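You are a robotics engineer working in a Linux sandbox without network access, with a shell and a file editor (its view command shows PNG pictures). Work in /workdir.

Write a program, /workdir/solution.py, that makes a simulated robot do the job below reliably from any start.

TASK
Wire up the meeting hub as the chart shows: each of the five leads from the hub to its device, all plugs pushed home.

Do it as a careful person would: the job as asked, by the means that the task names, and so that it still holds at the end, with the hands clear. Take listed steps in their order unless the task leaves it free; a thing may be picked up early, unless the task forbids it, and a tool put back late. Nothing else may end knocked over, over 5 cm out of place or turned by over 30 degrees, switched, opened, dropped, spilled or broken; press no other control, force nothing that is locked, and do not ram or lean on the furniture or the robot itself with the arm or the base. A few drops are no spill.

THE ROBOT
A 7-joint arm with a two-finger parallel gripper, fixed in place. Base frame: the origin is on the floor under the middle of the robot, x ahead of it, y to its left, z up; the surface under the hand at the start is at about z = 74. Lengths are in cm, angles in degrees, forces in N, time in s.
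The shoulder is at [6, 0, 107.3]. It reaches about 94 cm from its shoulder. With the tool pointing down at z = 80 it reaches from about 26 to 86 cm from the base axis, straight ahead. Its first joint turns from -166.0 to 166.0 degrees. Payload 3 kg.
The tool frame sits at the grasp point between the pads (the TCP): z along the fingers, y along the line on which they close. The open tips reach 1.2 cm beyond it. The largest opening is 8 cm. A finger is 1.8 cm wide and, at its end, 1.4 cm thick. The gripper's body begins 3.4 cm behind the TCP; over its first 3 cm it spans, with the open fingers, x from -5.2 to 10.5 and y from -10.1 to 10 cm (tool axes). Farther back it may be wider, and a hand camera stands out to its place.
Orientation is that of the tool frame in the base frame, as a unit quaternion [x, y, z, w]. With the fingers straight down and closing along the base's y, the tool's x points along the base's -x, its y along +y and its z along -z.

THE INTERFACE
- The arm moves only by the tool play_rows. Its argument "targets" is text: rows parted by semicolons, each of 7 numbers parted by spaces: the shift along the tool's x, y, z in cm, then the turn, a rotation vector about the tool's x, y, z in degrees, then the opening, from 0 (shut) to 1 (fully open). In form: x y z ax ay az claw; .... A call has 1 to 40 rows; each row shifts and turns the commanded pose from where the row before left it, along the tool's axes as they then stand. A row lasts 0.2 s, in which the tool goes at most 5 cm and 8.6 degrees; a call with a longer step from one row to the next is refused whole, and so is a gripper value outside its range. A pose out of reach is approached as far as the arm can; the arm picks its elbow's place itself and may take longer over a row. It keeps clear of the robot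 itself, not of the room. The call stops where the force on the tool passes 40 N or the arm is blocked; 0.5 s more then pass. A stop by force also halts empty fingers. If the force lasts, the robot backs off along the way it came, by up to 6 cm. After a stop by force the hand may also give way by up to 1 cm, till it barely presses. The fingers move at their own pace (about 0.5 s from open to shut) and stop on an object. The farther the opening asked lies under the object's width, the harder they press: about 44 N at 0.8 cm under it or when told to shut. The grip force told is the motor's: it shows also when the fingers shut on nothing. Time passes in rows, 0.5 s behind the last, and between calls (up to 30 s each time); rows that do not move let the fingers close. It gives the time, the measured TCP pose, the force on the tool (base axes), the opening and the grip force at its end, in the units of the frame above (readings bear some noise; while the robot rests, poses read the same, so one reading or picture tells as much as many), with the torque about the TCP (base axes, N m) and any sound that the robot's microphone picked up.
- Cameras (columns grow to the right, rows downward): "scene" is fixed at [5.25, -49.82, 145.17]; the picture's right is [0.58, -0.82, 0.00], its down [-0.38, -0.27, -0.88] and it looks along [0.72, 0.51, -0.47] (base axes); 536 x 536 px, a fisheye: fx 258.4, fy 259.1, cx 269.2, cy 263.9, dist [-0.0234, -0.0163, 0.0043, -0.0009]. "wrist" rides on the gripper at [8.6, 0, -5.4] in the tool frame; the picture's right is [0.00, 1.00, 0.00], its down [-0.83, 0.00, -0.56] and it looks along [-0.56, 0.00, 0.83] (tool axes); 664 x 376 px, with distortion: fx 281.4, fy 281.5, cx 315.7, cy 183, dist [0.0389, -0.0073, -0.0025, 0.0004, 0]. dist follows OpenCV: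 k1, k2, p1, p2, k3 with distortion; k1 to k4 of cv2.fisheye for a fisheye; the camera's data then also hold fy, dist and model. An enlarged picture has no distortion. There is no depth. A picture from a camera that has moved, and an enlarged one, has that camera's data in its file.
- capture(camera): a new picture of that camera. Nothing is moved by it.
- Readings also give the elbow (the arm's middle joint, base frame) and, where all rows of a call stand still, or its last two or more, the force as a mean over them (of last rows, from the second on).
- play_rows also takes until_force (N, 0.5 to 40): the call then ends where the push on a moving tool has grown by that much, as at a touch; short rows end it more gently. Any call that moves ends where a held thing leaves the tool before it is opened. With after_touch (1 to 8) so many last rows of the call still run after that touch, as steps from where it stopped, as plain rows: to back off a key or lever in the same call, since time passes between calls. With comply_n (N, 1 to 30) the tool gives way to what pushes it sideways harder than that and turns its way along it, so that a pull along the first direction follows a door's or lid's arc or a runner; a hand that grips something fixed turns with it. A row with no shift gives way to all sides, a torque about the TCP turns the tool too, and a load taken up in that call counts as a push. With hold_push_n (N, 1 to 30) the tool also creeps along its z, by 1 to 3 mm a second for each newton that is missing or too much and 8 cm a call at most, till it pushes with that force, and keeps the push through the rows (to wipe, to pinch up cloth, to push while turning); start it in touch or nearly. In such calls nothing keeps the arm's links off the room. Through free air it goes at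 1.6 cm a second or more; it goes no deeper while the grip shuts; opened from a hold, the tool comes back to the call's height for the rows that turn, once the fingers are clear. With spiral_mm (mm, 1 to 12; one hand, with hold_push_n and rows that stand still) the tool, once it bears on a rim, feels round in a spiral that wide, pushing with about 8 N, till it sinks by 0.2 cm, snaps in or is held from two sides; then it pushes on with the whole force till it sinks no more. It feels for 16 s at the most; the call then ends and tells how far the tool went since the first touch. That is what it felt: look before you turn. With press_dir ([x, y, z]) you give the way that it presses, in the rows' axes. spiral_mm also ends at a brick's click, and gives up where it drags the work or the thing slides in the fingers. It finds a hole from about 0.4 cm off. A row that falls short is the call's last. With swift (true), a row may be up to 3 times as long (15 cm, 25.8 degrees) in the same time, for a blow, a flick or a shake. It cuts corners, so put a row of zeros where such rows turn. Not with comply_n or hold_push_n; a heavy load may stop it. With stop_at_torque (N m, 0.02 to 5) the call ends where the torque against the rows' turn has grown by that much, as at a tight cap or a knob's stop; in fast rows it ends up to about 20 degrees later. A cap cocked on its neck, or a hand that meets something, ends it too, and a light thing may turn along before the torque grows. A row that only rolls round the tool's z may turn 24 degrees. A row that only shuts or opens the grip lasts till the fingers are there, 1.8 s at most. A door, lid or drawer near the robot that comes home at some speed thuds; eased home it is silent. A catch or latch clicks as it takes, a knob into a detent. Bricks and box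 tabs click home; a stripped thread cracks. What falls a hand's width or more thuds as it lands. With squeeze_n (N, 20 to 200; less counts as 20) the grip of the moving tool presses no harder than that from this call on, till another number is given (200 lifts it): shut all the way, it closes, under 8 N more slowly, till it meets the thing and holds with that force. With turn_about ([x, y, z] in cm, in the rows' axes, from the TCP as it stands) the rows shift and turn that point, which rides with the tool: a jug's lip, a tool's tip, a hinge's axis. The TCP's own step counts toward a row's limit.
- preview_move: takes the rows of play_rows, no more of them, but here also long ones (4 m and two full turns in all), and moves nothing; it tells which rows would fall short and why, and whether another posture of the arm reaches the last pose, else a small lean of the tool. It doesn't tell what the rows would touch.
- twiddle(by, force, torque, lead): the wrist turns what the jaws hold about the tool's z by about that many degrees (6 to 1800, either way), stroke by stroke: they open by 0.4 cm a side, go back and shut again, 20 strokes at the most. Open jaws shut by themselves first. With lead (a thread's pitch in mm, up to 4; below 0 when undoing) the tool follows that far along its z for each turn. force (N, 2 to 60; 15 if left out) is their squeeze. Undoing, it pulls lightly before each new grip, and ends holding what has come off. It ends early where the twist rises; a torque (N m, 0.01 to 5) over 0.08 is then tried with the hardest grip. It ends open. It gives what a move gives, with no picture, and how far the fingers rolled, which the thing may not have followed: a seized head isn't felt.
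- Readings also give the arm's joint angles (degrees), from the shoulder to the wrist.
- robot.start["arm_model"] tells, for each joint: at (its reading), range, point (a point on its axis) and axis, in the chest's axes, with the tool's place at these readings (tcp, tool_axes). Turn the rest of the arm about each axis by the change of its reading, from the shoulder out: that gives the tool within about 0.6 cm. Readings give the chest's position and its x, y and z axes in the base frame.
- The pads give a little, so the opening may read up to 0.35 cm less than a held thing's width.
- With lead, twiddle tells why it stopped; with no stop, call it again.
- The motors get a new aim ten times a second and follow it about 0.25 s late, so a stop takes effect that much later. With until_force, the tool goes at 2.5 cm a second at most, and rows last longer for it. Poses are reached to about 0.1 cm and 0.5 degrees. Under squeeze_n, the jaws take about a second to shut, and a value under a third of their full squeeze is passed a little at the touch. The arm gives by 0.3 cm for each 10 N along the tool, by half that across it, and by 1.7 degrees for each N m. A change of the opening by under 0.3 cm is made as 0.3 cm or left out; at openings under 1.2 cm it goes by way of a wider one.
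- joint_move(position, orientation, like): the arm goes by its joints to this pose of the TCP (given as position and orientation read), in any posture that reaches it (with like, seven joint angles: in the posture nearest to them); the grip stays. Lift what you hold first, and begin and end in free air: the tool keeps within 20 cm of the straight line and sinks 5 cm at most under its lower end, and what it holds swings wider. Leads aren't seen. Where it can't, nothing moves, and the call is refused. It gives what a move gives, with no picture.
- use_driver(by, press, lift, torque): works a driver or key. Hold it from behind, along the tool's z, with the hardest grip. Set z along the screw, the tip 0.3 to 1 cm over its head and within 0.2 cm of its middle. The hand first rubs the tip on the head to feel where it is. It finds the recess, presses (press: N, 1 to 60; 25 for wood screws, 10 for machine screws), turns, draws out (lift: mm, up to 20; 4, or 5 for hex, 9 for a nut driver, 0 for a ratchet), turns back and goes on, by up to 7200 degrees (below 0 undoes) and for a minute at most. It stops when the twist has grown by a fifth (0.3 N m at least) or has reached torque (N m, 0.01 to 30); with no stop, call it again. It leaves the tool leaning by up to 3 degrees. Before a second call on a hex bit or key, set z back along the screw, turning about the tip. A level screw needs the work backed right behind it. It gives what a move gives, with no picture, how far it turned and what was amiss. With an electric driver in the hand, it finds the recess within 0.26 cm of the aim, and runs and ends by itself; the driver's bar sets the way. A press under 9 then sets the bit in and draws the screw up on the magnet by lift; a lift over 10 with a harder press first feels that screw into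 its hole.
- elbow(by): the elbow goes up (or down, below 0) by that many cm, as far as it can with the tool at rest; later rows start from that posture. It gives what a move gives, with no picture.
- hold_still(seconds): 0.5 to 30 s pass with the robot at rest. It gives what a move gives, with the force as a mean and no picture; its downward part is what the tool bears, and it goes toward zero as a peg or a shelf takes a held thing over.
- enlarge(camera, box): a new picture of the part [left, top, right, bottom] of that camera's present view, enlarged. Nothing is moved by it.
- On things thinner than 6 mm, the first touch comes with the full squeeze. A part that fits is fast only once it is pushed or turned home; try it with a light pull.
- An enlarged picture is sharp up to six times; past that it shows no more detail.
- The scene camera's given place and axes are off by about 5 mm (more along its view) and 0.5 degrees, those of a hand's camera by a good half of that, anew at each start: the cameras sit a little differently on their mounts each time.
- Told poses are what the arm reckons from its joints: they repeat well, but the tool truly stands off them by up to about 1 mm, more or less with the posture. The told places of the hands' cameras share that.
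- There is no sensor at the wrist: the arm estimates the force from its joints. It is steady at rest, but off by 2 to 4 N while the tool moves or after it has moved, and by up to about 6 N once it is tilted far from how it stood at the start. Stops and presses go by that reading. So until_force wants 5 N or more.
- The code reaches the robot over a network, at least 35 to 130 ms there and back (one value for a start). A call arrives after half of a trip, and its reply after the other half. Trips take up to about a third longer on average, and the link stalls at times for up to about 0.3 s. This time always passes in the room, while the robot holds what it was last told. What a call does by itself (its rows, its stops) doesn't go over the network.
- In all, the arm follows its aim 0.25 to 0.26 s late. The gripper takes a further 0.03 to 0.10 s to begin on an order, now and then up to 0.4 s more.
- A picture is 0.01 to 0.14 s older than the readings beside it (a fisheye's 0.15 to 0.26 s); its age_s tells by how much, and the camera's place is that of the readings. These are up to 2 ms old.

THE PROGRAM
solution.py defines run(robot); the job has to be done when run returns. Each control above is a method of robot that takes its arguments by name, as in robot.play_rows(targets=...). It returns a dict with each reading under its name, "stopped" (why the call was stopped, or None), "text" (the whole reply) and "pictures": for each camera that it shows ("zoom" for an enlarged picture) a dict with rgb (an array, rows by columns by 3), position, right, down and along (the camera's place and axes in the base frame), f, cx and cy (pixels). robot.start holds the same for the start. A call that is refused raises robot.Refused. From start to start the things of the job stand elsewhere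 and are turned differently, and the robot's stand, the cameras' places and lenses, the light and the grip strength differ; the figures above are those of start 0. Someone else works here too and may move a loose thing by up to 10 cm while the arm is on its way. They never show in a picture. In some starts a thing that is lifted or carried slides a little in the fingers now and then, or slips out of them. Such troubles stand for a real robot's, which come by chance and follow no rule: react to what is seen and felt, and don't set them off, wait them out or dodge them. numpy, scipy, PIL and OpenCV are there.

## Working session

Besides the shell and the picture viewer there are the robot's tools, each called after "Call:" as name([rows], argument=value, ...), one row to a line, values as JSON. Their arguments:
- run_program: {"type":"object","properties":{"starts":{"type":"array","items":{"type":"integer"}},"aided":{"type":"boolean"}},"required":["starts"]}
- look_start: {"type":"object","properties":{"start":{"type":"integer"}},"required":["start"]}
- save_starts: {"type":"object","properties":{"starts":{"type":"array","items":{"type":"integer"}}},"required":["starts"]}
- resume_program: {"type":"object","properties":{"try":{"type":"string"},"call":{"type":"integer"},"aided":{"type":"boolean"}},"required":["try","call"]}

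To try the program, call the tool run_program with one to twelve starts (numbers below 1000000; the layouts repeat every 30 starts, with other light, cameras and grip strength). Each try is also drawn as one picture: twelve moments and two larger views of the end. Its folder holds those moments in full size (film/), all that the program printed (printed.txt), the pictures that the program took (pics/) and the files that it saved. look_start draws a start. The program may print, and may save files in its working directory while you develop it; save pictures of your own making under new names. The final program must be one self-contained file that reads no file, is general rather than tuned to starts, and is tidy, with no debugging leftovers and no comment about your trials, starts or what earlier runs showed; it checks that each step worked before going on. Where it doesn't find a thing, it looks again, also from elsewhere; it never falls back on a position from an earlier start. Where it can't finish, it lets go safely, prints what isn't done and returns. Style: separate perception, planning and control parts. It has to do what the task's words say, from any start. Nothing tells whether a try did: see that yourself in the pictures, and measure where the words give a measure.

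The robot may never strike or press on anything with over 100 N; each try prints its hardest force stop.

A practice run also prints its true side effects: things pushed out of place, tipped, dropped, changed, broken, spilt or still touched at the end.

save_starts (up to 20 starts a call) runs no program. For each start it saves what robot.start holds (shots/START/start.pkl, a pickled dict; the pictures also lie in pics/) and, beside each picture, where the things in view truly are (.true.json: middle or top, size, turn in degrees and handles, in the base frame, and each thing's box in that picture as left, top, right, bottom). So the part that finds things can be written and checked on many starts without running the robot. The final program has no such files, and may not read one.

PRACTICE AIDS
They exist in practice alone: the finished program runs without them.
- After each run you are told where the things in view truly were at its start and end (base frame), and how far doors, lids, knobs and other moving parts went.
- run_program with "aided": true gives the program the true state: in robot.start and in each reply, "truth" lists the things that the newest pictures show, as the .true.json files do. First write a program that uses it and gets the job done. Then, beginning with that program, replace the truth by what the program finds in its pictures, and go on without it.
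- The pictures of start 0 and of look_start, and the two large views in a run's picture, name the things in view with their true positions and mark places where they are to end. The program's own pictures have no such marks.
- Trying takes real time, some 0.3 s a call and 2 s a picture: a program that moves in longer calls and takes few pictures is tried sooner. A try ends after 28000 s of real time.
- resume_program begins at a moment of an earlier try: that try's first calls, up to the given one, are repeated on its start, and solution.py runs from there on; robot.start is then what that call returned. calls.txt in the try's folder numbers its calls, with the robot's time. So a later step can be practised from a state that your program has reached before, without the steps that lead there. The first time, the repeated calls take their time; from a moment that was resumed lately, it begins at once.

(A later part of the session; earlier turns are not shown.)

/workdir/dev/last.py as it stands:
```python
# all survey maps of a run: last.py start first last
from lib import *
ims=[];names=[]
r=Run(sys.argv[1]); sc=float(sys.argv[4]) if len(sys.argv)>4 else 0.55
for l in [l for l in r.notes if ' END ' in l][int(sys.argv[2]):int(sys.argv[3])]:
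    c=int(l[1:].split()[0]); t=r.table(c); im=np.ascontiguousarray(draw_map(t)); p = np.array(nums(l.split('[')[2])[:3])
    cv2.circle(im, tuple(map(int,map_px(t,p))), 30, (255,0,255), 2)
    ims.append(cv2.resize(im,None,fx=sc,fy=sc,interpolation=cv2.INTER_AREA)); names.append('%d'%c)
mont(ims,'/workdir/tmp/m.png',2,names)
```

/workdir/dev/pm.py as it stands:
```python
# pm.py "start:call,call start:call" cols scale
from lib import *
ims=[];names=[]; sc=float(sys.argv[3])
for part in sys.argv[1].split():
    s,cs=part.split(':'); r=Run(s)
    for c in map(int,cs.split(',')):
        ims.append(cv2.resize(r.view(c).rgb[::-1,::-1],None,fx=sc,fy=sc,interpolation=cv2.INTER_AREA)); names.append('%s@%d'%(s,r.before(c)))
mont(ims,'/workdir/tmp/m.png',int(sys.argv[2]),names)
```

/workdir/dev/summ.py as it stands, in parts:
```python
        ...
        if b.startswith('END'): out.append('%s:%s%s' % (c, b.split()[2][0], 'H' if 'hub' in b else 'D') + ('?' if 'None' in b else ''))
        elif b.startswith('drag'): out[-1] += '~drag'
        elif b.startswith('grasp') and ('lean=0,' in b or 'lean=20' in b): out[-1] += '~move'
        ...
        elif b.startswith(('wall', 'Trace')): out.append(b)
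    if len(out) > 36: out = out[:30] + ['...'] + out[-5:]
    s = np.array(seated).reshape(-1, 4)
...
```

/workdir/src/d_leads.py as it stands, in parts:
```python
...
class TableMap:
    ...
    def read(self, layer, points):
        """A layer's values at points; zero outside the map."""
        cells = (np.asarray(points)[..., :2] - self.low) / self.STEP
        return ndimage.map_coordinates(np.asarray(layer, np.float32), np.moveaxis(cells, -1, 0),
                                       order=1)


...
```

Call:
run_program(starts=[257,260,262,263,268,241,254,259,240,248,252,242])

```text
start 257: the program ran to its end; ended at 808 s after 542 calls; force stops 0; side effects: none; picture: runs/018_start257/film.png
truly, at the start (base frame, cm): green lead middle [16.7, 61.7, 74.3]; green plug middle [21.5, 76.1, 74.6], turned -40.0 degrees; green plug middle [30.0, 69.1, 74.6], turned -40.0 degrees; red lead middle [-4.1, 48.6, 74.0]; red plug middle [-2.8, 63.7, 74.6], turned -26.0 degrees; red plug middle [7.1, 58.8, 74.6], turned -26.0 degrees; orange lead middle [32.9, 24.7, 74.3]; orange plug middle [39.0, 38.6, 74.6], turned -44.0 degrees; orange plug middle [46.9, 30.9, 74.6], turned -44.0 degrees; white lead middle [23.5, 33.6, 74.2]; white plug middle [26.5, 48.2, 74.5], turned -33.0 degrees; white plug middle [35.7, 42.2, 74.5], turned -33.0 degrees; yellow lead middle [33.8, 16.8, 74.3]; yellow plug middle [40.6, 30.2, 74.6], turned -48.0 degrees; yellow plug middle [47.9, 22.0, 74.6], turned -48.0 degrees
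truly, at the end (base frame, cm): green lead middle [12.3, 57.7, 75.3]; green plug middle [10.1, 77.3, 77.2], turned -44.0 degrees; green plug middle [30.4, 57.0, 77.2], turned -45.0 degrees; red lead middle [16.9, 52.7, 75.3]; red plug middle [20.8, 66.7, 77.2], turned -45.0 degrees; red plug middle [33.6, 54.0, 77.2], turned -45.0 degrees; orange lead middle [33.8, 34.9, 75.2]; orange plug middle [36.6, 50.7, 77.2], turned -45.0 degrees; orange plug middle [50.5, 37.1, 77.2], turned -45.0 degrees; white lead middle [39.2, 30.7, 75.6]; white plug middle [39.6, 47.5, 77.2], turned -44.0 degrees; white plug middle [57.7, 29.4, 77.2], turned -45.0 degrees; yellow lead middle [46.3, 24.9, 75.2]; yellow plug middle [42.9, 44.6, 77.2], turned -45.0 degrees; yellow plug middle [65.8, 21.7, 77.2], turned -45.0 degrees; sticky note pad middle [79.3, 38.3, 74.5], turned -41.0 degrees
All ten plugs are home.

start 260: the program ran to its end; ended at 845 s after 568 calls; force stops 0; side effects: none; picture: runs/018_start260/film.png
truly, at the start (base frame, cm): green lead middle [15.3, 37.1, 74.1]; green plug middle [14.3, 53.3, 74.6], turned -14.0 degrees; green plug middle [26.8, 46.8, 74.6], turned -25.0 degrees; red lead middle [14.1, 51.3, 74.4]; red plug middle [23.1, 63.3, 74.6], turned -16.0 degrees; orange lead middle [42.6, 26.6, 74.3]; orange plug middle [44.3, 41.7, 74.6], turned -27.0 degrees; orange plug middle [54.0, 36.6, 74.6], turned -27.0 degrees; white lead middle [23.0, 44.4, 74.3]; white plug middle [35.1, 53.1, 74.5], turned -75.0 degrees; white plug middle [37.9, 42.5, 74.5], turned -73.0 degrees; yellow lead middle [66.0, 20.5, 74.3]
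truly, at the end (base frame, cm): green lead middle [16.2, 61.4, 75.1]; green plug middle [34.0, 60.6, 77.2], turned -45.0 degrees; red lead middle [21.4, 54.0, 75.1]; red plug middle [37.1, 57.5, 77.2], turned -45.0 degrees; orange lead middle [35.9, 47.3, 75.9]; orange plug middle [40.2, 54.4, 77.2], turned -45.0 degrees; orange plug middle [54.0, 40.6, 77.2], turned -46.0 degrees; white lead middle [43.2, 33.3, 75.1]; white plug middle [43.2, 51.1, 77.2], turned -45.0 degrees; white plug middle [61.3, 33.0, 77.2], turned -45.0 degrees; yellow lead middle [49.6, 28.4, 75.5]; yellow plug middle [46.4, 48.1, 77.2], turned -45.0 degrees; yellow plug middle [69.3, 25.2, 77.2], turned -46.0 degrees; sticky note pad middle [82.9, 41.9, 74.5], turned -41.0 degrees; sticky note pad middle [90.7, 34.1, 74.5], turned -52.0 degrees; sticky note pad middle [89.9, 48.9, 74.5], turned -48.0 degrees
All ten plugs are home.

start 262: the program ran to its end; ended at 902 s after 605 calls; force stops 0; side effects: none; picture: runs/018_start262/film.png
truly, at the start (base frame, cm): green lead middle [10.6, 51.8, 74.3]; green plug middle [16.7, 65.6, 74.6], turned -45.0 degrees; green plug middle [24.5, 57.9, 74.6], turned -45.0 degrees; red lead middle [7.7, 58.8, 74.3]; red plug middle [16.3, 71.3, 74.6], turned -56.0 degrees; red plug middle [22.5, 62.2, 74.6], turned -56.0 degrees; orange lead middle [47.2, 31.3, 74.3]; white lead middle [28.1, 36.3, 74.2]; white plug middle [29.0, 51.2, 74.5], turned -25.0 degrees; white plug middle [38.9, 46.5, 74.5], turned -25.0 degrees; yellow lead middle [31.4, 12.6, 74.0]; yellow plug middle [39.1, 25.5, 74.6], turned -52.0 degrees; yellow plug middle [45.9, 16.7, 74.6], turned -52.0 degrees; wiring chart middle [53.8,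 68.9, 87.3], turned -41.0 degrees
truly, at the end (base frame, cm): green lead middle [11.4, 58.5, 75.5]; green plug middle [30.5, 57.1, 77.2], turned -45.0 degrees; red lead middle [17.4, 51.0, 75.1]; red plug middle [20.8, 66.7, 77.2], turned -45.0 degrees; red plug middle [33.6, 54.0, 77.2], turned -45.0 degrees; orange lead middle [34.8, 34.4, 75.2]; orange plug middle [36.6, 50.8, 77.2], turned -45.0 degrees; orange plug middle [50.5, 37.0, 77.2], turned -45.0 degrees; white lead middle [39.2, 30.3, 75.3]; white plug middle [39.6, 47.5, 77.2], turned -45.0 degrees; white plug middle [57.7, 29.5, 77.2], turned -46.0 degrees; yellow lead middle [46.4, 24.6, 75.5]; yellow plug middle [42.9, 44.6, 77.2], turned -45.0 degrees; yellow plug middle [65.8, 21.7, 77.2], turned -45.0 degrees; sticky note pad middle [79.3, 38.3, 74.5], turned -41.0 degrees; sticky note pad middle [87.1, 30.6, 74.5], turned -52.0 degrees
All ten plugs are home.

start 263: the program ran to its end; ended at 766 s after 541 calls; force stops 0; side effects: none; picture: runs/018_start263/film.png
truly, at the start (base frame, cm): green lead middle [59.4, 25.8, 74.3]; green plug middle [73.9, 21.7, 74.6], turned -85.0 degrees; red lead middle [47.5, 29.2, 74.3]; red plug middle [61.5, 35.0, 74.6], turned -88.0 degrees; red plug middle [61.8, 24.0, 74.6], turned -90.0 degrees; orange lead middle [43.5, -8.0, 74.3]; orange plug middle [55.1, 1.3, 74.6], turned -77.0 degrees; orange plug middle [58.8, -9.2, 74.6], turned -73.0 degrees; white lead middle [49.7, -7.4, 74.3]; white plug middle [62.7, 0.7, 74.5], turned -78.0 degrees; white plug middle [64.0, -10.0, 74.5], turned -79.0 degrees; yellow lead middle [54.0, -19.6, 74.4]; yellow plug middle [69.2, -19.9, 74.6], turned -107.0 degrees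; yellow plug middle [64.7, -30.0, 74.6], turned -114.0 degrees
truly, at the end (base frame, cm): green lead middle [54.4, 28.3, 75.3]; green plug middle [66.9, 42.5, 77.2], turned -90.0 degrees; red lead middle [53.3, 18.1, 75.2]; red plug middle [66.9, 27.5, 77.2], turned -90.0 degrees; orange lead middle [53.3, -4.3, 75.4]; orange plug middle [66.9, 5.0, 77.2], turned -90.0 degrees; orange plug middle [66.9, -14.5, 77.2], turned -90.0 degrees; white lead middle [54.0, -12.2, 75.2]; white plug middle [66.6, 0.6, 77.2], turned -90.0 degrees; white plug middle [66.6, -25.0, 77.2], turned -90.0 degrees; yellow lead middle [55.2, -20.4, 75.6]; yellow plug middle [66.8, -3.8, 77.2], turned -90.0 degrees; yellow plug middle [66.8, -36.2, 77.2], turned -90.0 degrees; sticky note pad middle [88.2, -34.0, 74.5], turned -86.0 degrees; sticky note pad middle [88.2, -45.0, 74.5], turned -97.0 degrees; sticky note pad middle [98.2, -34.0, 74.5], turned -93.0 degrees
All ten plugs are home.

start 268: the program ran to its end; ended at 837 s after 568 calls; force stops 0; side effects: none; picture: runs/018_start268/film.png
truly, at the start (base frame, cm): green lead middle [57.3, 27.5, 74.3]; green plug middle [71.5, 32.7, 74.6], turned -91.0 degrees; green plug middle [71.3, 21.7, 74.6], turned -91.0 degrees; red lead middle [39.0, 34.1, 74.2]; red plug middle [54.0, 32.1, 74.6], turned -77.0 degrees; orange lead middle [49.8, -12.3, 74.5]; orange plug middle [62.3, -3.5, 74.6], turned -75.0 degrees; orange plug middle [64.7, -14.2, 74.6], turned -78.0 degrees; white lead middle [46.8, 7.9, 74.2]; white plug middle [61.0, 12.5, 74.5], turned -94.0 degrees; white plug middle [60.3, 1.5, 74.5], turned -94.0 degrees; yellow lead middle [42.2, -11.3, 74.3]; yellow plug middle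 [57.4, -11.3, 74.6], turned -113.0 degrees; yellow plug middle [53.1, -21.8, 74.7], turned -116.0 degrees
truly, at the end (base frame, cm): green lead middle [54.4, 27.9, 75.3]; red lead middle [53.2, 17.9, 75.4]; orange lead middle [54.1, -3.0, 75.2]; orange plug middle [66.9, -14.5, 77.2], turned -90.0 degrees; white lead middle [53.9, -12.4, 75.5]; white plug middle [66.6, 0.6, 77.2], turned -89.0 degrees; white plug middle [66.6, -25.0, 77.2], turned -90.0 degrees; yellow lead middle [55.2, -19.8, 75.3]; yellow plug middle [66.8, -3.8, 77.2], turned -89.0 degrees; yellow plug middle [66.8, -36.2, 77.2], turned -92.0 degrees; sticky note pad middle [88.2, -34.0, 74.5], turned -86.0 degrees; sticky note pad middle [88.2, -45.0, 74.5], turned -97.0 degrees; sticky note pad middle [98.2, -34.0, 74.5], turned -93.0 degrees; sticky note pad middle [98.2, -45.0, 74.5], turned -84.0 degrees; wiring chart middle [92.6, -4.8, 87.3], turned -95.0 degrees
All ten plugs are home.

start 241: the program ran to its end; ended at 765 s after 513 calls; force stops 0; side effects: none; picture: runs/018_start241/film.png
truly, at the start (base frame, cm): green lead middle [50.6, 31.8, 74.3]; green plug middle [65.4, 29.0, 74.6], turned -122.0 degrees; green plug middle [59.6, 19.6, 74.6], turned -122.0 degrees; red lead middle [42.4, 40.6, 74.3]; red plug middle [57.1, 44.0, 74.6], turned -98.0 degrees; red plug middle [55.5, 33.2, 74.6], turned -98.0 degrees; orange lead middle [44.2, -14.6, 74.3]; orange plug middle [56.4, -5.6, 74.6], turned -75.0 degrees; orange plug middle [59.3, -16.2, 74.6], turned -75.0 degrees; white lead middle [50.4, 11.4, 74.2]; white plug middle [65.3, 10.7, 74.5], turned -114.0 degrees; white plug middle [60.8, 0.7, 74.5], turned -114.0 degrees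; yellow lead middle [43.7, -18.3, 74.4]; yellow plug middle [57.2, -11.5, 74.6], turned -85.0 degrees; yellow plug middle [58.2, -22.4, 74.6], turned -85.0 degrees
truly, at the end (base frame, cm): green lead middle [54.8, 26.6, 75.4]; green plug middle [66.9, 42.5, 77.2], turned -90.0 degrees; green plug middle [66.9, 13.8, 77.2], turned -90.0 degrees; red lead middle [53.8, 21.4, 75.4]; red plug middle [66.8, 27.5, 77.2], turned -90.0 degrees; red plug middle [66.8, 9.4, 77.2], turned -90.0 degrees; orange lead middle [53.4, -5.4, 75.1]; orange plug middle [66.8, 5.0, 77.2], turned -90.0 degrees; orange plug middle [66.9, -14.5, 77.2], turned -90.0 degrees; white lead middle [54.0, -12.8, 75.5]; white plug middle [66.6, 0.6, 77.2], turned -90.0 degrees; white plug middle [66.6, -25.0, 77.2], turned -90.0 degrees; yellow lead middle [55.2, -19.9, 75.4]; yellow plug middle [66.8, -3.9, 77.2], turned -90.0 degrees; yellow plug middle [66.8, -36.2, 77.2], turned -91.0 degrees; sticky note pad middle [88.2, -34.0, 74.5], turned -86.0 degrees
All ten plugs are home.

start 254: the program ran to its end; ended at 925 s after 586 calls; force stops 0; side effects: none; picture: runs/018_start254/film.png
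truly, at the start (base frame, cm): green lead middle [22.6, 47.8, 74.3]; green plug middle [28.6, 61.7, 74.6], turned -45.0 degrees; green plug middle [36.4, 53.9, 74.6], turned -45.0 degrees; red lead middle [-2.5, 59.2, 74.2]; red plug middle [2.9, 73.4, 74.6], turned -42.0 degrees; red plug middle [11.0, 66.0, 74.6], turned -42.0 degrees; orange lead middle [45.5, 32.2, 74.3]; orange plug middle [50.8, 46.4, 74.6], turned -44.0 degrees; orange plug middle [59.0, 39.0, 74.6], turned -42.0 degrees; white lead middle [32.0, 38.0, 74.3]; white plug middle [42.5, 48.6, 74.5], turned -67.0 degrees; white plug middle [47.1, 38.0, 74.5], turned -68.0 degrees; yellow lead middle [50.0, 13.1, 74.3]; yellow plug middle [55.8, 27.0, 74.6], turned -44.0 degrees; yellow plug middle [63.7, 19.4, 74.6], turned -44.0 degrees
truly, at the end (base frame, cm): green lead middle [15.2, 61.8, 75.5]; red lead middle [20.6, 54.6, 75.3]; orange lead middle [37.6, 37.9, 75.2]; orange plug middle [54.0, 40.6, 77.2], turned -45.0 degrees; white lead middle [43.6, 32.8, 75.3]; white plug middle [43.1, 51.1, 77.2], turned -45.0 degrees; white plug middle [61.3, 33.0, 77.2], turned -45.0 degrees; yellow lead middle [48.5, 30.1, 75.5]; yellow plug middle [46.4, 48.1, 77.2], turned -44.0 degrees; yellow plug middle [69.2, 25.3, 77.2], turned -47.0 degrees; sticky note pad middle [82.9, 41.9, 74.5], turned -41.0 degrees; sticky note pad middle [90.6, 34.1, 74.5], turned -52.0 degrees; sticky note pad middle [89.9, 48.9, 74.5], turned -48.0 degrees; sticky note pad middle [97.7, 41.2, 74.5], turned -39.0 degrees
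All ten plugs are home.

start 259: the program ran to its end; ended at 868 s after 564 calls; force stops 0; side effects: none; picture: runs/018_start259/film.png
truly, at the start (base frame, cm): green lead middle [36.5, 25.5, 74.3]; green plug middle [51.4, 22.9, 74.6], turned -121.0 degrees; green plug middle [45.8, 13.4, 74.6], turned -120.0 degrees; red lead middle [44.3, 28.4, 74.5]; red plug middle [60.2, 28.5, 74.6], turned -60.0 degrees; orange lead middle [42.1, -10.8, 74.3]; orange plug middle [55.5, -3.7, 74.6], turned -84.0 degrees; orange plug middle [56.7, -14.7, 74.6], turned -84.0 degrees; white lead middle [40.3, 14.9, 74.2]; white plug middle [54.8, 17.6, 74.5], turned -102.0 degrees; white plug middle [53.0, 6.7, 74.5], turned -101.0 degrees; yellow lead middle [40.1, -29.9, 74.3]; yellow plug middle [55.2, -28.6, 74.6], turned -106.0 degrees; yellow plug middle [52.1, -39.1, 74.6], turned -106.0 degrees
truly, at the end (base frame, cm): green lead middle [44.7, 21.8, 75.5]; green plug middle [56.9, 8.8, 77.2], turned -90.0 degrees; red lead middle [44.1, 16.7, 75.3]; red plug middle [56.9, 4.4, 77.2], turned -90.0 degrees; orange lead middle [43.4, -9.4, 75.2]; orange plug middle [56.9, 0.0, 77.2], turned -90.0 degrees; orange plug middle [56.9, -19.5, 77.2], turned -90.0 degrees; white lead middle [44.1, -16.9, 75.3]; white plug middle [56.6, -4.4, 77.2], turned -90.0 degrees; white plug middle [56.6, -30.0, 77.2], turned -91.0 degrees; yellow lead middle [45.2, -24.8, 75.4]; yellow plug middle [56.8, -8.9, 77.2], turned -89.0 degrees; yellow plug middle [56.8, -41.2, 77.2], turned -91.0 degrees; sticky note pad middle [78.2, -39.0, 74.5], turned -86.0 degrees; sticky note pad middle [78.2, -50.0, 74.5], turned -97.0 degrees; sticky note pad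 middle [88.2, -39.0, 74.5], turned -93.0 degrees
All ten plugs are home.

start 240: the program ran to its end; ended at 884 s after 574 calls; force stops 0; side effects: none; picture: runs/018_start240/film.png
truly, at the start (base frame, cm): green lead middle [42.4, 36.7, 74.3]; green plug middle [56.7, 42.0, 74.6], turned -91.0 degrees; green plug middle [56.4, 31.0, 74.6], turned -91.0 degrees; red lead middle [47.8, 48.8, 74.3]; red plug middle [60.0, 57.6, 74.6], turned -74.0 degrees; red plug middle [63.0, 47.0, 74.6], turned -76.0 degrees; orange lead middle [37.2, 14.2, 74.3]; orange plug middle [51.0, 20.3, 74.6], turned -88.0 degrees; orange plug middle [51.5, 9.3, 74.6], turned -88.0 degrees; white lead middle [43.9, 29.2, 74.2]; white plug middle [56.8, 36.8, 74.5], turned -81.0 degrees; white plug middle [58.4, 25.9, 74.5], turned -81.0 degrees; yellow lead middle [36.8, -6.7, 74.3]; yellow plug middle [49.9, 0.9, 74.6], turned -81.0 degrees; yellow plug middle [51.6, -9.9, 74.6], turned -81.0 degrees
truly, at the end (base frame, cm): green lead middle [49.5, 43.1, 75.3]; red lead middle [52.4, 26.6, 75.5]; orange lead middle [48.5, 10.9, 75.0]; orange plug middle [61.9, 0.5, 77.2], turned -90.0 degrees; white lead middle [49.3, 4.3, 75.3]; white plug middle [61.6, 15.6, 77.2], turned -91.0 degrees; white plug middle [61.6, -10.0, 77.2], turned -90.0 degrees; yellow lead middle [50.2, -5.1, 75.4]; yellow plug middle [61.8, 11.1, 77.2], turned -90.0 degrees; yellow plug middle [61.8, -21.2, 77.2], turned -91.0 degrees; sticky note pad middle [83.2, -19.0, 74.5], turned -86.0 degrees; sticky note pad middle [83.2, -30.0, 74.5], turned -97.0 degrees; sticky note pad middle [93.2, -19.0, 74.5], turned -93.0 degrees; sticky note pad middle [93.2, -30.0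, 74.5], turned -84.0 degrees
All ten plugs are home.

start 248: the program ran to its end; ended at 851 s after 565 calls; force stops 0; side effects: none; picture: runs/018_start248/film.png
truly, at the start (base frame, cm): green lead middle [19.6, 44.3, 74.4]; green plug middle [22.5, 59.2, 74.6], turned -30.0 degrees; green plug middle [31.7, 53.4, 74.6], turned -35.0 degrees; red lead middle [6.7, 65.8, 74.3]; red plug middle [13.2, 79.5, 74.6], turned -47.0 degrees; red plug middle [20.8, 71.5, 74.6], turned -47.0 degrees; orange lead middle [49.9, 32.5, 74.3]; orange plug middle [57.3, 45.7, 74.6], turned -50.0 degrees; orange plug middle [64.3, 37.3, 74.6], turned -50.0 degrees; white lead middle [29.6, 41.0, 74.2]; white plug middle [38.9, 52.7, 74.5], turned -56.0 degrees; white plug middle [44.3, 43.2, 74.5], turned -60.0 degrees; yellow lead middle [47.1, 15.6, 74.3]; yellow plug middle [46.9, 30.7, 74.7], turned -20.0 degrees; yellow plug middle [57.2, 26.8, 74.6], turned -20.0 degrees
truly, at the end (base frame, cm): green lead middle [22.5, 61.8, 75.5]; red lead middle [30.1, 56.5, 75.7]; orange lead middle [46.2, 36.9, 75.1]; orange plug middle [61.1, 40.6, 77.2], turned -45.0 degrees; white lead middle [49.5, 34.1, 75.4]; white plug middle [50.2, 51.1, 77.2], turned -46.0 degrees; white plug middle [68.3, 33.0, 77.2], turned -46.0 degrees; yellow lead middle [56.8, 28.3, 75.4]; yellow plug middle [53.5, 48.1, 77.2], turned -45.0 degrees; yellow plug middle [76.4, 25.2, 77.2], turned -45.0 degrees; sticky note pad middle [89.9, 41.9, 74.5], turned -41.0 degrees; sticky note pad middle [97.7, 34.1, 74.5], turned -52.0 degrees; sticky note pad middle [97.0, 49.0, 74.5], turned -48.0 degrees; sticky note pad middle [104.8, 41.2, 74.5], turned -39.0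 degrees
All ten plugs are home.

start 252: the program ran to its end; ended at 11 s after 13 calls; force stops 0; side effects: none; picture: runs/018_start252/film.png
truly, at the start (base frame, cm): green lead middle [16.0, 56.6, 74.3]; red lead middle [5.4, 71.6, 74.3]; orange lead middle [38.4, 34.8, 74.3]; orange plug middle [51.8, 41.9, 74.6], turned -41.0 degrees; white lead middle [31.3, 42.1, 74.3]; yellow lead middle [51.9, 21.6, 74.3]; yellow plug middle [65.1, 28.9, 74.6], turned -82.0 degrees; yellow plug middle [66.6, 18.0, 74.6], turned -82.0 degrees
truly, at the end (base frame, cm): green lead middle [16.0, 56.6, 74.3]; green plug middle [29.2, 64.2, 74.6], turned -81.0 degrees; green plug middle [30.8, 53.3, 74.6], turned -81.0 degrees; red lead middle [5.4, 71.6, 74.3]; red plug middle [16.6, 81.8, 74.6], turned -69.0 degrees; red plug middle [20.6, 71.5, 74.6], turned -69.0 degrees; orange lead middle [38.4, 34.8, 74.3]; orange plug middle [43.4, 49.0, 74.6], turned -44.0 degrees; orange plug middle [51.8, 41.9, 74.6], turned -41.0 degrees; white lead middle [31.3, 42.1, 74.3]; white plug middle [40.3, 54.6, 74.5], turned -55.0 degrees; white plug middle [45.6, 44.4, 74.5], turned -54.0 degrees; yellow lead middle [51.9, 21.6, 74.3]; yellow plug middle [65.1, 28.9, 74.6], turned -82.0 degrees; yellow plug middle [66.6, 18.0, 74.6], turned -82.0 degrees
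Stopped: a pose was not reached
Not done: no lead is plugged in.

start 242: the program ran to its end; ended at 1880 s after 1158 calls; force stops 3, the hardest at 52 N; side effects: none; picture: runs/018_start242/film.png
truly, at the start (base frame, cm): green lead middle [49.0, 11.5, 74.3]; green plug middle [63.0, 17.4, 74.6], turned -88.0 degrees; green plug middle [63.2, 6.4, 74.6], turned -89.0 degrees; red lead middle [43.0, 32.9, 74.3]; red plug middle [58.1, 31.7, 74.6], turned -116.0 degrees; red plug middle [53.3, 21.8, 74.6], turned -117.0 degrees; orange lead middle [37.0, -7.5, 74.1]; orange plug middle [48.7, 2.1, 74.6], turned -72.0 degrees; orange plug middle [52.1, -8.4, 74.6], turned -72.0 degrees; white lead middle [51.6, 17.9, 74.2]; white plug middle [66.1, 21.2, 74.5], turned -99.0 degrees; white plug middle [64.4, 10.4, 74.5], turned -99.0 degrees; yellow lead middle [44.3, -29.2, 74.3]; yellow plug middle [57.7, -22.3, 74.6], turned -84.0 degrees; yellow plug middle [58.8, -33.3, 74.6], turned -84.0 degrees
truly, at the end (base frame, cm): green lead middle [54.5, 28.6, 75.6]; green plug middle [66.9, 13.8, 77.2], turned -90.0 degrees; red lead middle [56.1, 12.0, 75.7]; red plug middle [66.9, 27.5, 77.2], turned -90.0 degrees; red plug middle [66.8, 9.4, 77.2], turned -90.0 degrees; orange lead middle [53.4, -6.1, 75.6]; orange plug middle [66.9, 5.0, 77.2], turned -90.0 degrees; orange plug middle [66.8, -14.5, 77.2], turned -90.0 degrees; white lead middle [58.7, -6.2, 76.0]; white plug middle [66.6, 0.6, 77.2], turned -90.0 degrees; white plug middle [66.5, -24.9, 77.2], turned -94.0 degrees; yellow lead middle [55.6, -19.2, 75.2]; yellow plug middle [66.8, -3.8, 77.2], turned -90.0 degrees; yellow plug middle [66.8, -36.2, 77.2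], turned -90.0 degrees; wiring chart middle [93.0, 3.0, 87.3], turned -94.0 degrees
All ten plugs are home.
```

```bash
cd /workdir/dev && python - <<'EOF'
s=open('summ.py').read()
s=s.replace("        elif b.startswith('drag'):","        elif b.startswith('step') and 'plug_in' not in b: out[-1] += '~' + b.split()[1][:4]\n        elif b.startswith('SNAG'): out.append('<%s SNAG>' % c)\n        elif b.startswith('drag'):").replace("len(out) > 36","len(out) > 70")
open('summ.py','w').write(s)
EOF
python summ.py 018; cut -c1-600 ../runs/018_start252/replies.txt
```

```text
018_start240 62:yD+ 99:wD+ 140:rH?~drag 166:gH+ 207:rH+ 245:rD~drag 272:gD+ 315:oH+ 352:oD+ 393:yH+ 430:wH~move 460:rD+ 501:wH <506 the fingers closed to 1.8 cm, not on what was meant> 523:wH+ wall 1368 cpu 54 | seated 10 x 0.02..0.18 sh 0.59 fit 0.37
018_start241 62:yD+ 103:wD+ 142:oH+ 178:wH~drag 203:yH+ 241:oD+ 282:gH+ 320:wH+~spiral 356:rH+ 393:rD+ 433:gD~drag 461:gD+ wall 1115 cpu 45 | seated 10 x -0.04..0.16 sh 0.88 fit 0.52
018_start242 58:yH+ 94:gD+ 136:gH~drag 163:wD+ 206:yD+ 246:rD+ 286:oD <293 stopped in row 7: F changed by a> 314:rH~drag 338:oH <344 the fingers closed to 1.81 cm, not on what was meant> 361:gH+ 398:rH+ 435:oH+ 475:wH+++ <534 the plug did not go home> 561:wH~noplate <583 the plug is not seen as it should sit in the fingers> <594 F passed its limit at 52 N (the > 610:oD+ 652:wH <664 the plug sits askew in the fingers> 686:wH~move <695 the fingers closed to 0.92 cm, not on what was meant> 711:wH~unpl 750:wH?~drag <759 the cord could not be drawn all the way> 775:wH?~drag <784 the cord could not be drawn all the way> 800:wH?~drag <809 the cord could not be drawn all the way> 825:wH?~unpl 868:wH?~unpl 909:yD+ 949:wH?~drag <960 the cord could not be drawn all the way> 976:wH?~drag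 <984 the fingers closed to 0.0 cm, not on what was meant> 1000:oD+ 1039:wH <1047 the fingers closed to 0.95 cm, not on what was meant> <1050 SNAG> 1066:yH~drag 1093:yH+ 1134:wH+ wall 3236 cpu 99 | seated 8 x -0.07..0.06 sh 0.00 fit 0.37
018_start248 66:oH?~drag 93:oH+ 129:yD+ 169:gD+ 206:oD?~drag 233:wD+ 271:wH+~spiral 310:rH+ 350:rD+ 387:oD+ 424:yH+ 459:gH~move 487:gH~move 514:gH+ wall 1296 cpu 52 | seated 10 x 0.10..0.27 sh 0.82 fit 0.52
018_start252 wall 11 cpu 1  fit 0.00
018_start254 66:oH?~drag 94:wH+ 138:oD?~drag 167:yD+ 206:gH+ 245:oH+ 282:yH+ 318:rH+ 356:rD+ 397:wD~move 424:oD+ 464:gD+ 505:wD~drag 529:wD+ wall 1219 cpu 52 | seated 10 x 0.02..0.18 sh 0.78 fit 0.53
018_start257 58:oH+ 95:gH?~drag 124:gD?~drag 150:yD+ 187:wD+ 227:wH+ 264:yH+~spiral 301:gD+ <331 SNAG> 349:rH+ 386:rD+ 425:gH?~drag 452:gH+ 489:oD+ wall 1125 cpu 50 | seated 10 x -0.06..0.27 sh 0.84 fit 0.47
018_start259 <5 refused> 66:rH?~drag 93:oH+ 134:yH+ 175:wD+ 218:yD+ 259:oD?~drag 285:oD+ 326:wH+ 365:rH+ 407:rD+ 448:gH+ 488:gD~drag 514:gD+~spiral wall 1249 cpu 49 | seated 10 x 0.04..0.14 sh 0.79 fit 0.43
018_start260 66:wD+ 108:yD?~drag 137:yH?~drag 164:oD+ 209:wH+ 249:oH+ 291:rH+ 332:rD+ 371:yD+ 414:gD+ 451:gH <460 stopped in row 6: F changed by a> 481:yH+ 520:gH+ wall 1270 cpu 48 | seated 10 x -0.10..0.09 sh 0.74 fit 0.53
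018_start262 58:oD?~drag 85:oH?~drag 111:gD+ 156:rD?~drag 181:oH+ 221:wD+ 261:wH+ 300:rH+ 343:gH~drag 370:rD+ 410:yD+ 450:oD+ 491:yH+ 527:gH~move 556:gH+ wall 1201 cpu 54 | seated 10 x 0.04..0.20 sh 0.84 fit 0.51
018_start263 70:rH+ 110:gH?~drag 138:gD+ 177:yH?~drag 206:yD+ 245:wD+ 286:yH+ 329:gH+ 370:rD+ 412:oH+ 449:wH+ 488:oD+ wall 1082 cpu 45 | seated 10 x -0.02..0.21 sh 0.84 fit 0.52
018_start268 59:gH?~drag 87:gD?~drag 113:yD+ 153:oD~drag 181:wD+ 219:wH+ 257:rH+ 293:gH+ 334:gD+ 377:rD+ 416:yH+ 454:oD+ 496:oH~drag 519:oH+ wall 1165 cpu 50 | seated 10 x 0.01..0.14 sh 0.87 fit 0.52
1 play_rows {} 4 | t: 1.4 | position: [43.66, 5.09, 101.97] | wrist_force: [-0.7, -1.7, 2.0] | gripper_width: 8.0 | grip_force: 0.1 | joint angles: [8.0, -32.1, -0.2, 161.6, -1.0, 38.4, 1.8] | joints allow a turn about the tool's z of: [160.0, -250.0]
5 play_rows {} 8 | t: 3.7 | position: [38.73, -20.97, 102.0] | wrist_force: [-1.1, -0.8, 0.9] | gripper_width: 8.0 | grip_force: 0.0 | joint angles: [-19.3, -31.1, -14.8, 160.0, -10.7, 38.6, 3.1] | joints allow a turn about the tool's z of: [170.0, -250.0]
9 play_rows {} 14 | t: 7.3 | position: [32.82, 29.14, 102.0] | wrist_force: [0.3, -0.4, 0.9] | gripper_width: 8.0 | grip_force: 0.1 | joint angles: [34.8, -29.3, 13.8, 158.7, 8.8, 38.4, -0.2] | joints allow a turn about the tool's z of: [140.0, -260.0]
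13 play_rows {} 19 | t: 10.6 | position: [29.16, 9.16, 102.0] | wrist_force: [-1.8, 0.0, 2.1] | gripper_width: 8.0 | grip_force: 0.0 | joint angles: [77.3, -98.9, -49.7, 173.9, -61.2, 96.9, 59.6] | out of reach, approached as far as the arm can: row 6 (row 6: joint 2, 4 at its end (1 is at the shoulder); short by 2.9 cm and 4.0 degrees) | joints allow a turn about the tool's z of: [60.0, 0.0]
```

```bash
cd /workdir/dev && awk -F'[[ ]' '$2>=470 && $2<=715' ../runs/018_start242/notes.txt | grep -v "push" | cut -c1-200; tail -12 ../runs/018_start242/notes.txt | cut -c1-150; timeout 300 python last.py 242 0 16 0.5
```

```text
[475 745s] END the white lead at the hub [-19.4  18.3   0.5] 100 1111101011
[475 745s] step plug_in 4.0 4.0 open 3.3 gap 0.5 back 3 Hold(lean=15, setback=2.1, cost=0.0) [-19.3  17.7   1.8] None 0
[480 756s] grip 1.59 [ 0.01 -0.04  0.01] [2.2 1.6 2. ] [-2.3, 28.7, 24.1, 141.3, 20.0, 10.5, -101.3]
[488 776s] plate [ 0.03  0.01 -0.04] [-8.7, 24.0, 3.1, 135.0, 0.7, 5.9, -6.7]
[488 776s] fit 0.4
[488 776s] held [ 0.02  0.02 -0.37] [-0.1 -6.7 -0.6] 1.59
[491 784s] in [-0.01 -0.03  0.02] [-0.9  0.5 -2.8] [] [0.4, 33.3, 0.1, 120.8, -1.1, 17.6, 1.7]
[505 800s] plate [ 0.01 -0.03 -0.01] [-5.9, 23.7, 0.5, 130.9, 1.4, 17.2, -6.4]
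[505 800s] fit 0.43
[505 800s] held [-0.07  0.   -0.02] [-0.1  4.1 -0.3] 1.57
[508 808s] in [-0.06  0.01 -0.04] [-0.3 -0.5 -0.6] [] [0.7, 33.0, -0.1, 123.4, 0.5, 11.2, 0.1]
[524 826s] plate [ 0.03 -0.03 -0.03] [-6.1, 23.5, 0.9, 133.4, 3.4, 10.6, -8.6]
[524 826s] fit 0.48
[524 826s] held [-0.05  0.01 -0.12] [-0.3  1.7  0.3] 1.57
[527 834s] in [-0.01 -0.04 -0.02] [ 0.2  0.3 -1.7] [] [1.8, 32.9, -1.0, 124.3, 2.4, 8.9, -1.2]
[534 844s] TROUBLE the plug did not go home
[544 870s] seated white [-0.07  0.03 -0.  ] 0.45 [6.3 6.4 6.4]
[546 871s] seated white [-0.07 -0.03 -0.01] 0.47 [6.2 6.3 6.2]
[561 888s] END the white lead at the hub [-6.8 -0.8  0.5] -17 1111101011
[561 888s] step plug_in 0.0 0.0 open 3.3 gap 0.0 back 1 Hold(lean=15, setback=2.1, cost=0.0) [-7.4 -0.7  1.4] None 0
[570 904s] grip 1.7 [ 0.03  0.01 -0.01] [ 0.8 -0.3 -1.7] [12.6, 34.4, -9.9, 133.1, -1.5, -0.9, 23.0]
[577 914s] plate None [-8.4, 24.9, 2.9, 134.6, 1.2, 5.7, -6.9]
[583 922s] plate [ 0.01  0.02 -0.02] [10.5, 25.1, -3.8, 134.3, -2.1, 5.8, 9.5]
[583 922s] fit 0.37
[583 922s] TROUBLE the plug is not seen as it should sit in the fingers
[594 953s] TROUBLE the force on the tool passed its limit at 52 N (the readings are from after the stop)
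[610 972s] END the orange lead at its device [-16.4 -18.    0.6] -59 1111101011
[610 972s] step plug_in 2.0 2.0 open 2.8 gap 0.5 back 1 Hold(lean=28, setback=2.85, cost=0.0) [-17.1 -16.8   1.9] None 0
[617 985s] grip 1.11 [-0.04  0.01 -0.05] [-1.4 -0.5  2.4] [30.8, 39.7, -37.7, 148.2, 6.4, -15.3, 56.2]
[629 1000s] plate [ 0.04  0.06 -0.05] [-22.6, 27.1, 11.9, 140.7, -2.0, -14.7, -11.1]
[629 1000s] fit 0.65
[629 1000s] held [-0.03 -0.01 -0.02] [-0.1 -0.2 -0.7] 1.11
[632 1008s] in [-0.29 -0.02  0.02] [ 0.2  0.3 -1.3] [] [-29.5, 37.5, 13.2, 128.3, -6.9, -11.6, -13.7]
[652 1032s] END the white lead at the hub [-23.7  13.8   0.5] 107 1111101111
[652 1032s] step plug_in 1.2 1.2 open 3.3 gap 0.0 back 1 Hold(lean=15, setback=2.1, cost=0.0) [-23.5  13.2   1.4] None 0
[657 1045s] grip 1.62 [0.02 0.02 0.06] [ 0.4 -2.   1.4] [0.8, 24.1, 20.2, 147.9, 39.3, 11.0, -126.4]
[664 1062s] plate [ 0.01 -0.02 -0.02] [-9.4, 24.7, 3.8, 134.7, 1.1, 5.9, -7.3]
[664 1062s] fit 0.48
[664 1062s] held [ 0.03 -0.07 -0.06] [ -0.  -10.4   1.9] 1.62
[664 1062s] TROUBLE the plug sits askew in the fingers
[686 1104s] END the white lead at the hub [-8.8 -9.7  0.5] 18 1111101111
[686 1104s] step move_plug 5.4 2.4 open 2.8 gap 0.5 back 1 Hold(lean=0, setback=0.6, cost=0.3) [-7.9 -9.4  1.6] None 0
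[695 1118s] grip 0.92 [0.05 0.   0.07] [1.  1.5 1.7] [-9.2, 33.2, 1.2, 125.5, -1.5, 21.2, -24.6]
[695 1118s] TROUBLE the fingers closed to 0.92 cm, not on what was meant
[711 1146s] END the white lead at the hub [-8.9 -9.4  0.5] 19 1111101111
[711 1146s] step unplug 17.7 0.0 open 2.6 gap 0.5 back 3 Hold(lean=15, setback=2.1, cost=0.0) [-2.1 -5.7  3.9] None 0
[1116 1810s] push -1.98 [-22.3  -1.3   5.6] ['heard: snap']
[1134 1832s] END the white lead at the hub [-17.8 -10.3   0.5] -27 1111101111
[1134 1832s] step plug_in 1.3 1.3 open 2.8 gap 0.0 back 1 Hold(lean=15, setback=2.4, cost=0.3) [-18.6  -9.9   1.4] None 0
[1140 1844s] grip 1.62 [0.05 0.04 0.01] [0.8 1.4 1. ] [-3.1, 27.6, -5.3, 152.1, 2.6, -14.5, 9.2]
[1147 1854s] plate [ 0.03 -0.03 -0.03] [-8.6, 24.5, 3.3, 135.1, 2.3, 5.6, -8.0]
[1147 1854s] fit 0.69
[1147 1854s] held [-0.02 -0.02  0.02] [ 0.2  2.5 -0.3] 1.62
[1150 1861s] in [-0.34  0.04 -0.02] [ 0.5 -1.1 -0.1] [] [2.0, 34.1, -1.0, 127.0, 1.9, 1.5, -0.7]
[1151 1862s] push -2.61 [-10.8  -1.2   2.6] []
[1152 1864s] push -2.32 [-13.8  -1.    3.5] []
[1153 1865s] push -2.12 [-19.2  -1.1   5.6] ['heard: snap']
[1158 1880s] wall 3236 cpu 99
```

View /workdir/tmp/m.png

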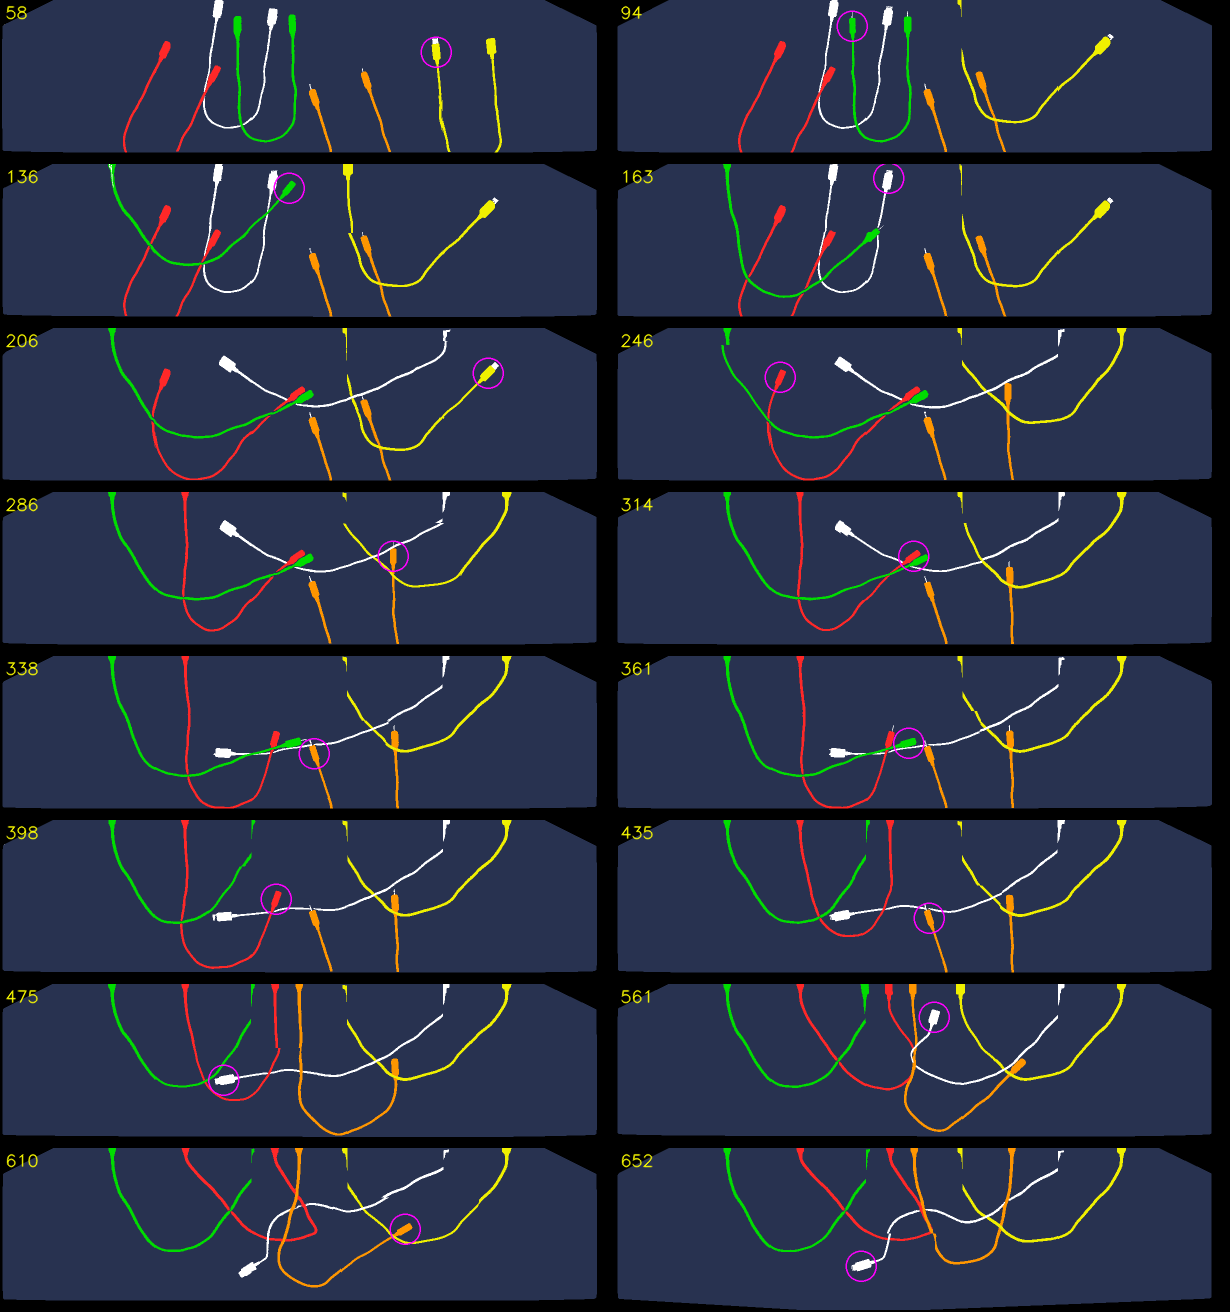

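```bash
cd /workdir/dev && awk -F'[[ ]' '$2>=491 && $2<=534' ../runs/018_start242/notes.txt | grep "push\| in " | cut -c1-100; awk '$1>=491 && $1<=497' ../runs/018_start242/replies.txt | cut -c1-330; grep -h -A4 "in \[" ../runs/018_start263/notes.txt | grep "push\| in " | cut -c1-80 | head -40; timeout 100 python pm.py "242:475,485,487,503,523,561,576,582,652,663,686,1146" 4 0.5
```

```text
[491 784s] in [-0.01 -0.03  0.02] [-0.9  0.5 -2.8] [] [0.4, 33.3, 0.1, 120.8, -1.1, 17.6, 1.7]
[492 785s] push -1.69 [-5.9  0.1 -0.9] []
[493 786s] push -1.67 [-18.8   1.3   2.9] []
[494 787s] push -1.65 [-28.2   0.4   5.9] []
[495 788s] push -1.48 [-27.9   1.1   4.8] []
[496 789s] push -1.45 [-31.    0.7   6.4] []
[508 808s] in [-0.06  0.01 -0.04] [-0.3 -0.5 -0.6] [] [0.7, 33.0, -0.1, 123.4, 0.5, 11.2, 0.1]
[509 809s] push -1.76 [-6.3 -0.6 -1.1] []
[510 810s] push -1.7 [-16.8  -0.1   2.6] []
[511 812s] push -1.68 [-25.5  -0.9   5.5] []
[512 812s] push -1.48 [-26.   -0.8   5.1] []
[513 814s] push -1.45 [-28.6   0.1   6.4] []
[514 814s] push -1.3 [-29.    0.3   4.8] []
[515 815s] push -1.23 [-30.5  -0.3   4.7] []
[527 834s] in [-0.01 -0.04 -0.02] [ 0.2  0.3 -1.7] [] [1.8, 32.9, -1.0, 124.3, 2.4, 8.9, -1.2]
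[528 836s] push -1.77 [-4.7  0.3 -2.1] []
[529 837s] push -1.76 [-18.4   0.2   1.9] []
[530 838s] push -1.75 [-27.2  -0.6   4.5] []
[531 839s] push -1.73 [-30.8   0.2   5.4] []
491 play_rows {'until_force': 8} 5 | t: 783.7 | position: [66.17, 0.57, 79.06] | wrist_force: [-0.9, 0.5, -2.8] | gripper_width: 1.59 | grip_force: 39.7 | joint angles: [0.4, 33.3, 0.1, 120.8, -1.1, 17.6, 1.7] | joints allow a turn about the tool's z of: [160.0, -250.0] | stops so far: 2, the hardest at 40 N
492 play_rows {} 3 | t: 784.8 | position: [66.38, 0.57, 78.98] | wrist_force: [-5.9, 0.1, -0.9] | gripper_width: 1.59 | grip_force: 39.1 | joint angles: [0.5, 33.7, 0.0, 120.0, -1.1, 18.4, 1.8] | joints allow a turn about the tool's z of: [160.0, -250.0] | stops so far: 2, the hardest at 40 N
493 play_rows {} 3 | t: 786.0 | position: [66.4, 0.57, 78.99] | wrist_force: [-18.8, 1.3, 2.9] | gripper_width: 1.59 | grip_force: 39.3 | joint angles: [0.5, 33.8, 0.0, 119.5, -1.1, 19.2, 1.8] | joints allow a turn about the tool's z of: [160.0, -250.0] | stops so far: 2, the hardest at 40 N
494 play_rows {} 3 | t: 787.2 | position: [66.42, 0.58, 79.0] | wrist_force: [-28.2, 0.4, 5.9] | gripper_width: 1.59 | grip_force: 39.2 | joint angles: [0.5, 33.9, 0.0, 119.2, -1.1, 19.9, 1.8] | joints allow a turn about the tool's z of: [160.0, -250.0] | stops so far: 2, the hardest at 40 N
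495 play_rows {} 2 | t: 788.1 | position: [66.59, 0.57, 78.99] | wrist_force: [-27.9, 1.1, 4.8] | gripper_width: 1.59 | grip_force: 38.5 | joint angles: [0.4, 34.1, 0.1, 118.8, -1.0, 20.1, 1.6] | joints allow a turn about the tool's z of: [160.0, -250.0] | stops so far: 2, the hardest at 40 N
496 play_rows {} 2 | t: 789.1 | position: [66.62, 0.57, 78.98] | wrist_force: [-31.0, 0.7, 6.4] | gripper_width: 1.59 | grip_force: 38.6 | joint angles: [0.4, 34.2, 0.1, 118.7, -1.0, 20.3, 1.6] | joints allow a turn about the tool's z of: [160.0, -250.0] | stops so far: 2, the hardest at 40 N
497 play_rows {} 2 | t: 790.0 | position: [66.6, 0.57, 78.95] | wrist_force: [-6.5, 0.4, -1.3] | gripper_width: 1.57 | grip_force: 38.8 | joint angles: [0.4, 34.0, 0.1, 119.6, -1.0, 18.3, 1.6] | joints allow a turn about the tool's z of: [160.0, -250.0] | stops so far: 2, the hardest at 40 N
[89 103s] in [-0.48  0.08 -0.07] [2.1 2.3 0.3] [] [14.7, 34.9, -5.0, 124.1, 1.1,
[90 104s] push -2.53 [-4.4  3.  -0.4] []
[91 105s] push -2.32 [-13.4   2.9   2.7] []
[92 106s] push -1.93 [-14.9   1.5   2. ] ['heard: snap']
[158 215s] in [-0.31  0.11  0.02] [-0.8  3.3  1.2] [] [58.5, 52.2, -23.8, 98.5, 
[159 216s] push -3.18 [-10.8   2.5   2.2] []
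[160 217s] push -2.82 [-12.    1.3   3.2] ['heard: snap']
[161 219s] push -2.66 [-20.   -1.8   2.5] ['heard: snap']
[225 316s] in [-0.33 -0.02 -0.07] [1.7 0.7 2. ] [] [-57.2, 48.7, 25.4, 108.1, 0.
[226 317s] push -3.15 [-10.3   4.    3.8] []
[227 318s] push -2.75 [-10.9   3.4   1.4] ['heard: snap']
[228 319s] push -2.61 [-20.8   5.3   4. ] ['heard: snap']
[265 374s] in [-0.33 -0.02 -0.06] [-1.2  2.1  0.8] [] [-49.2, 43.2, 23.1, 121.3,
[266 375s] push -3.29 [-9.7  0.9  2.5] []
[267 376s] push -2.91 [-14.3   4.1   2. ] []
[268 377s] push -2.72 [-19.7   4.2   2.7] ['heard: snap']
[309 440s] in [-0.3   0.04 -0.02] [-0.3  1.1  0.4] [] [-6.6, 36.9, 1.0, 129.9, -
[310 441s] push -2.29 [-10.    1.7   3. ] []
[311 442s] push -1.99 [-10.9   0.7   3.7] []
[312 443s] push -1.83 [-21.3   1.6   6.2] ['heard: snap']
[348 495s] in [-0.56 -0.05 -0.13] [3.2 2.1 0. ] [] [19.6, 35.8, -6.2, 122.5, -3.
[349 496s] push -2.52 [-5.4  0.8  0.8] []
[350 498s] push -2.37 [-14.6  -0.5   3.8] []
[351 499s] push -1.96 [-16.9  -0.2   3.3] ['heard: snap']
[391 560s] in [-0.29  0.08 -0.04] [0.9 1.8 2.1] [] [50.6, 44.0, -23.3, 118.0, 6.
[392 561s] push -3.07 [-10.8  -0.1   4.8] []
[393 562s] push -2.77 [-16.2   2.8   2.6] []
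[394 564s] push -2.52 [-20.5   2.3   5.5] ['heard: snap']
[428 617s] in [-0.32  0.06 -0.06] [2.  0.5 0.7] [] [7.3, 34.5, -2.3, 124.9, -0.6
[429 618s] push -2.28 [-8.   2.   3.4] []
[430 619s] push -2.0 [-12.9   2.8   4.6] []
[431 620s] push -1.79 [-21.7   2.8   6.6] ['heard: snap']
[468 675s] in [-0.22 -0.02 -0.03] [-7.2  2.5  4.6] [] [0.4, 34.1, 0.1, 124.0, -1
[469 676s] push -1.79 [-9.1  1.3  3.3] ['heard: snap']
[470 677s] push -1.7 [-20.3   1.6   6.3] ['heard: snap']
[507 731s] in [-0.29  0.   -0.04] [-1.4  3.9  1.5] [] [-30.0, 38.2, 13.6, 128.1,
[508 732s] push -3.13 [-10.6   2.2   1.6] []
[509 734s] push -2.8 [-13.8   2.8   2.6] []
[510 735s] push -2.58 [-19.9   3.3   2.7] ['heard: snap']
```

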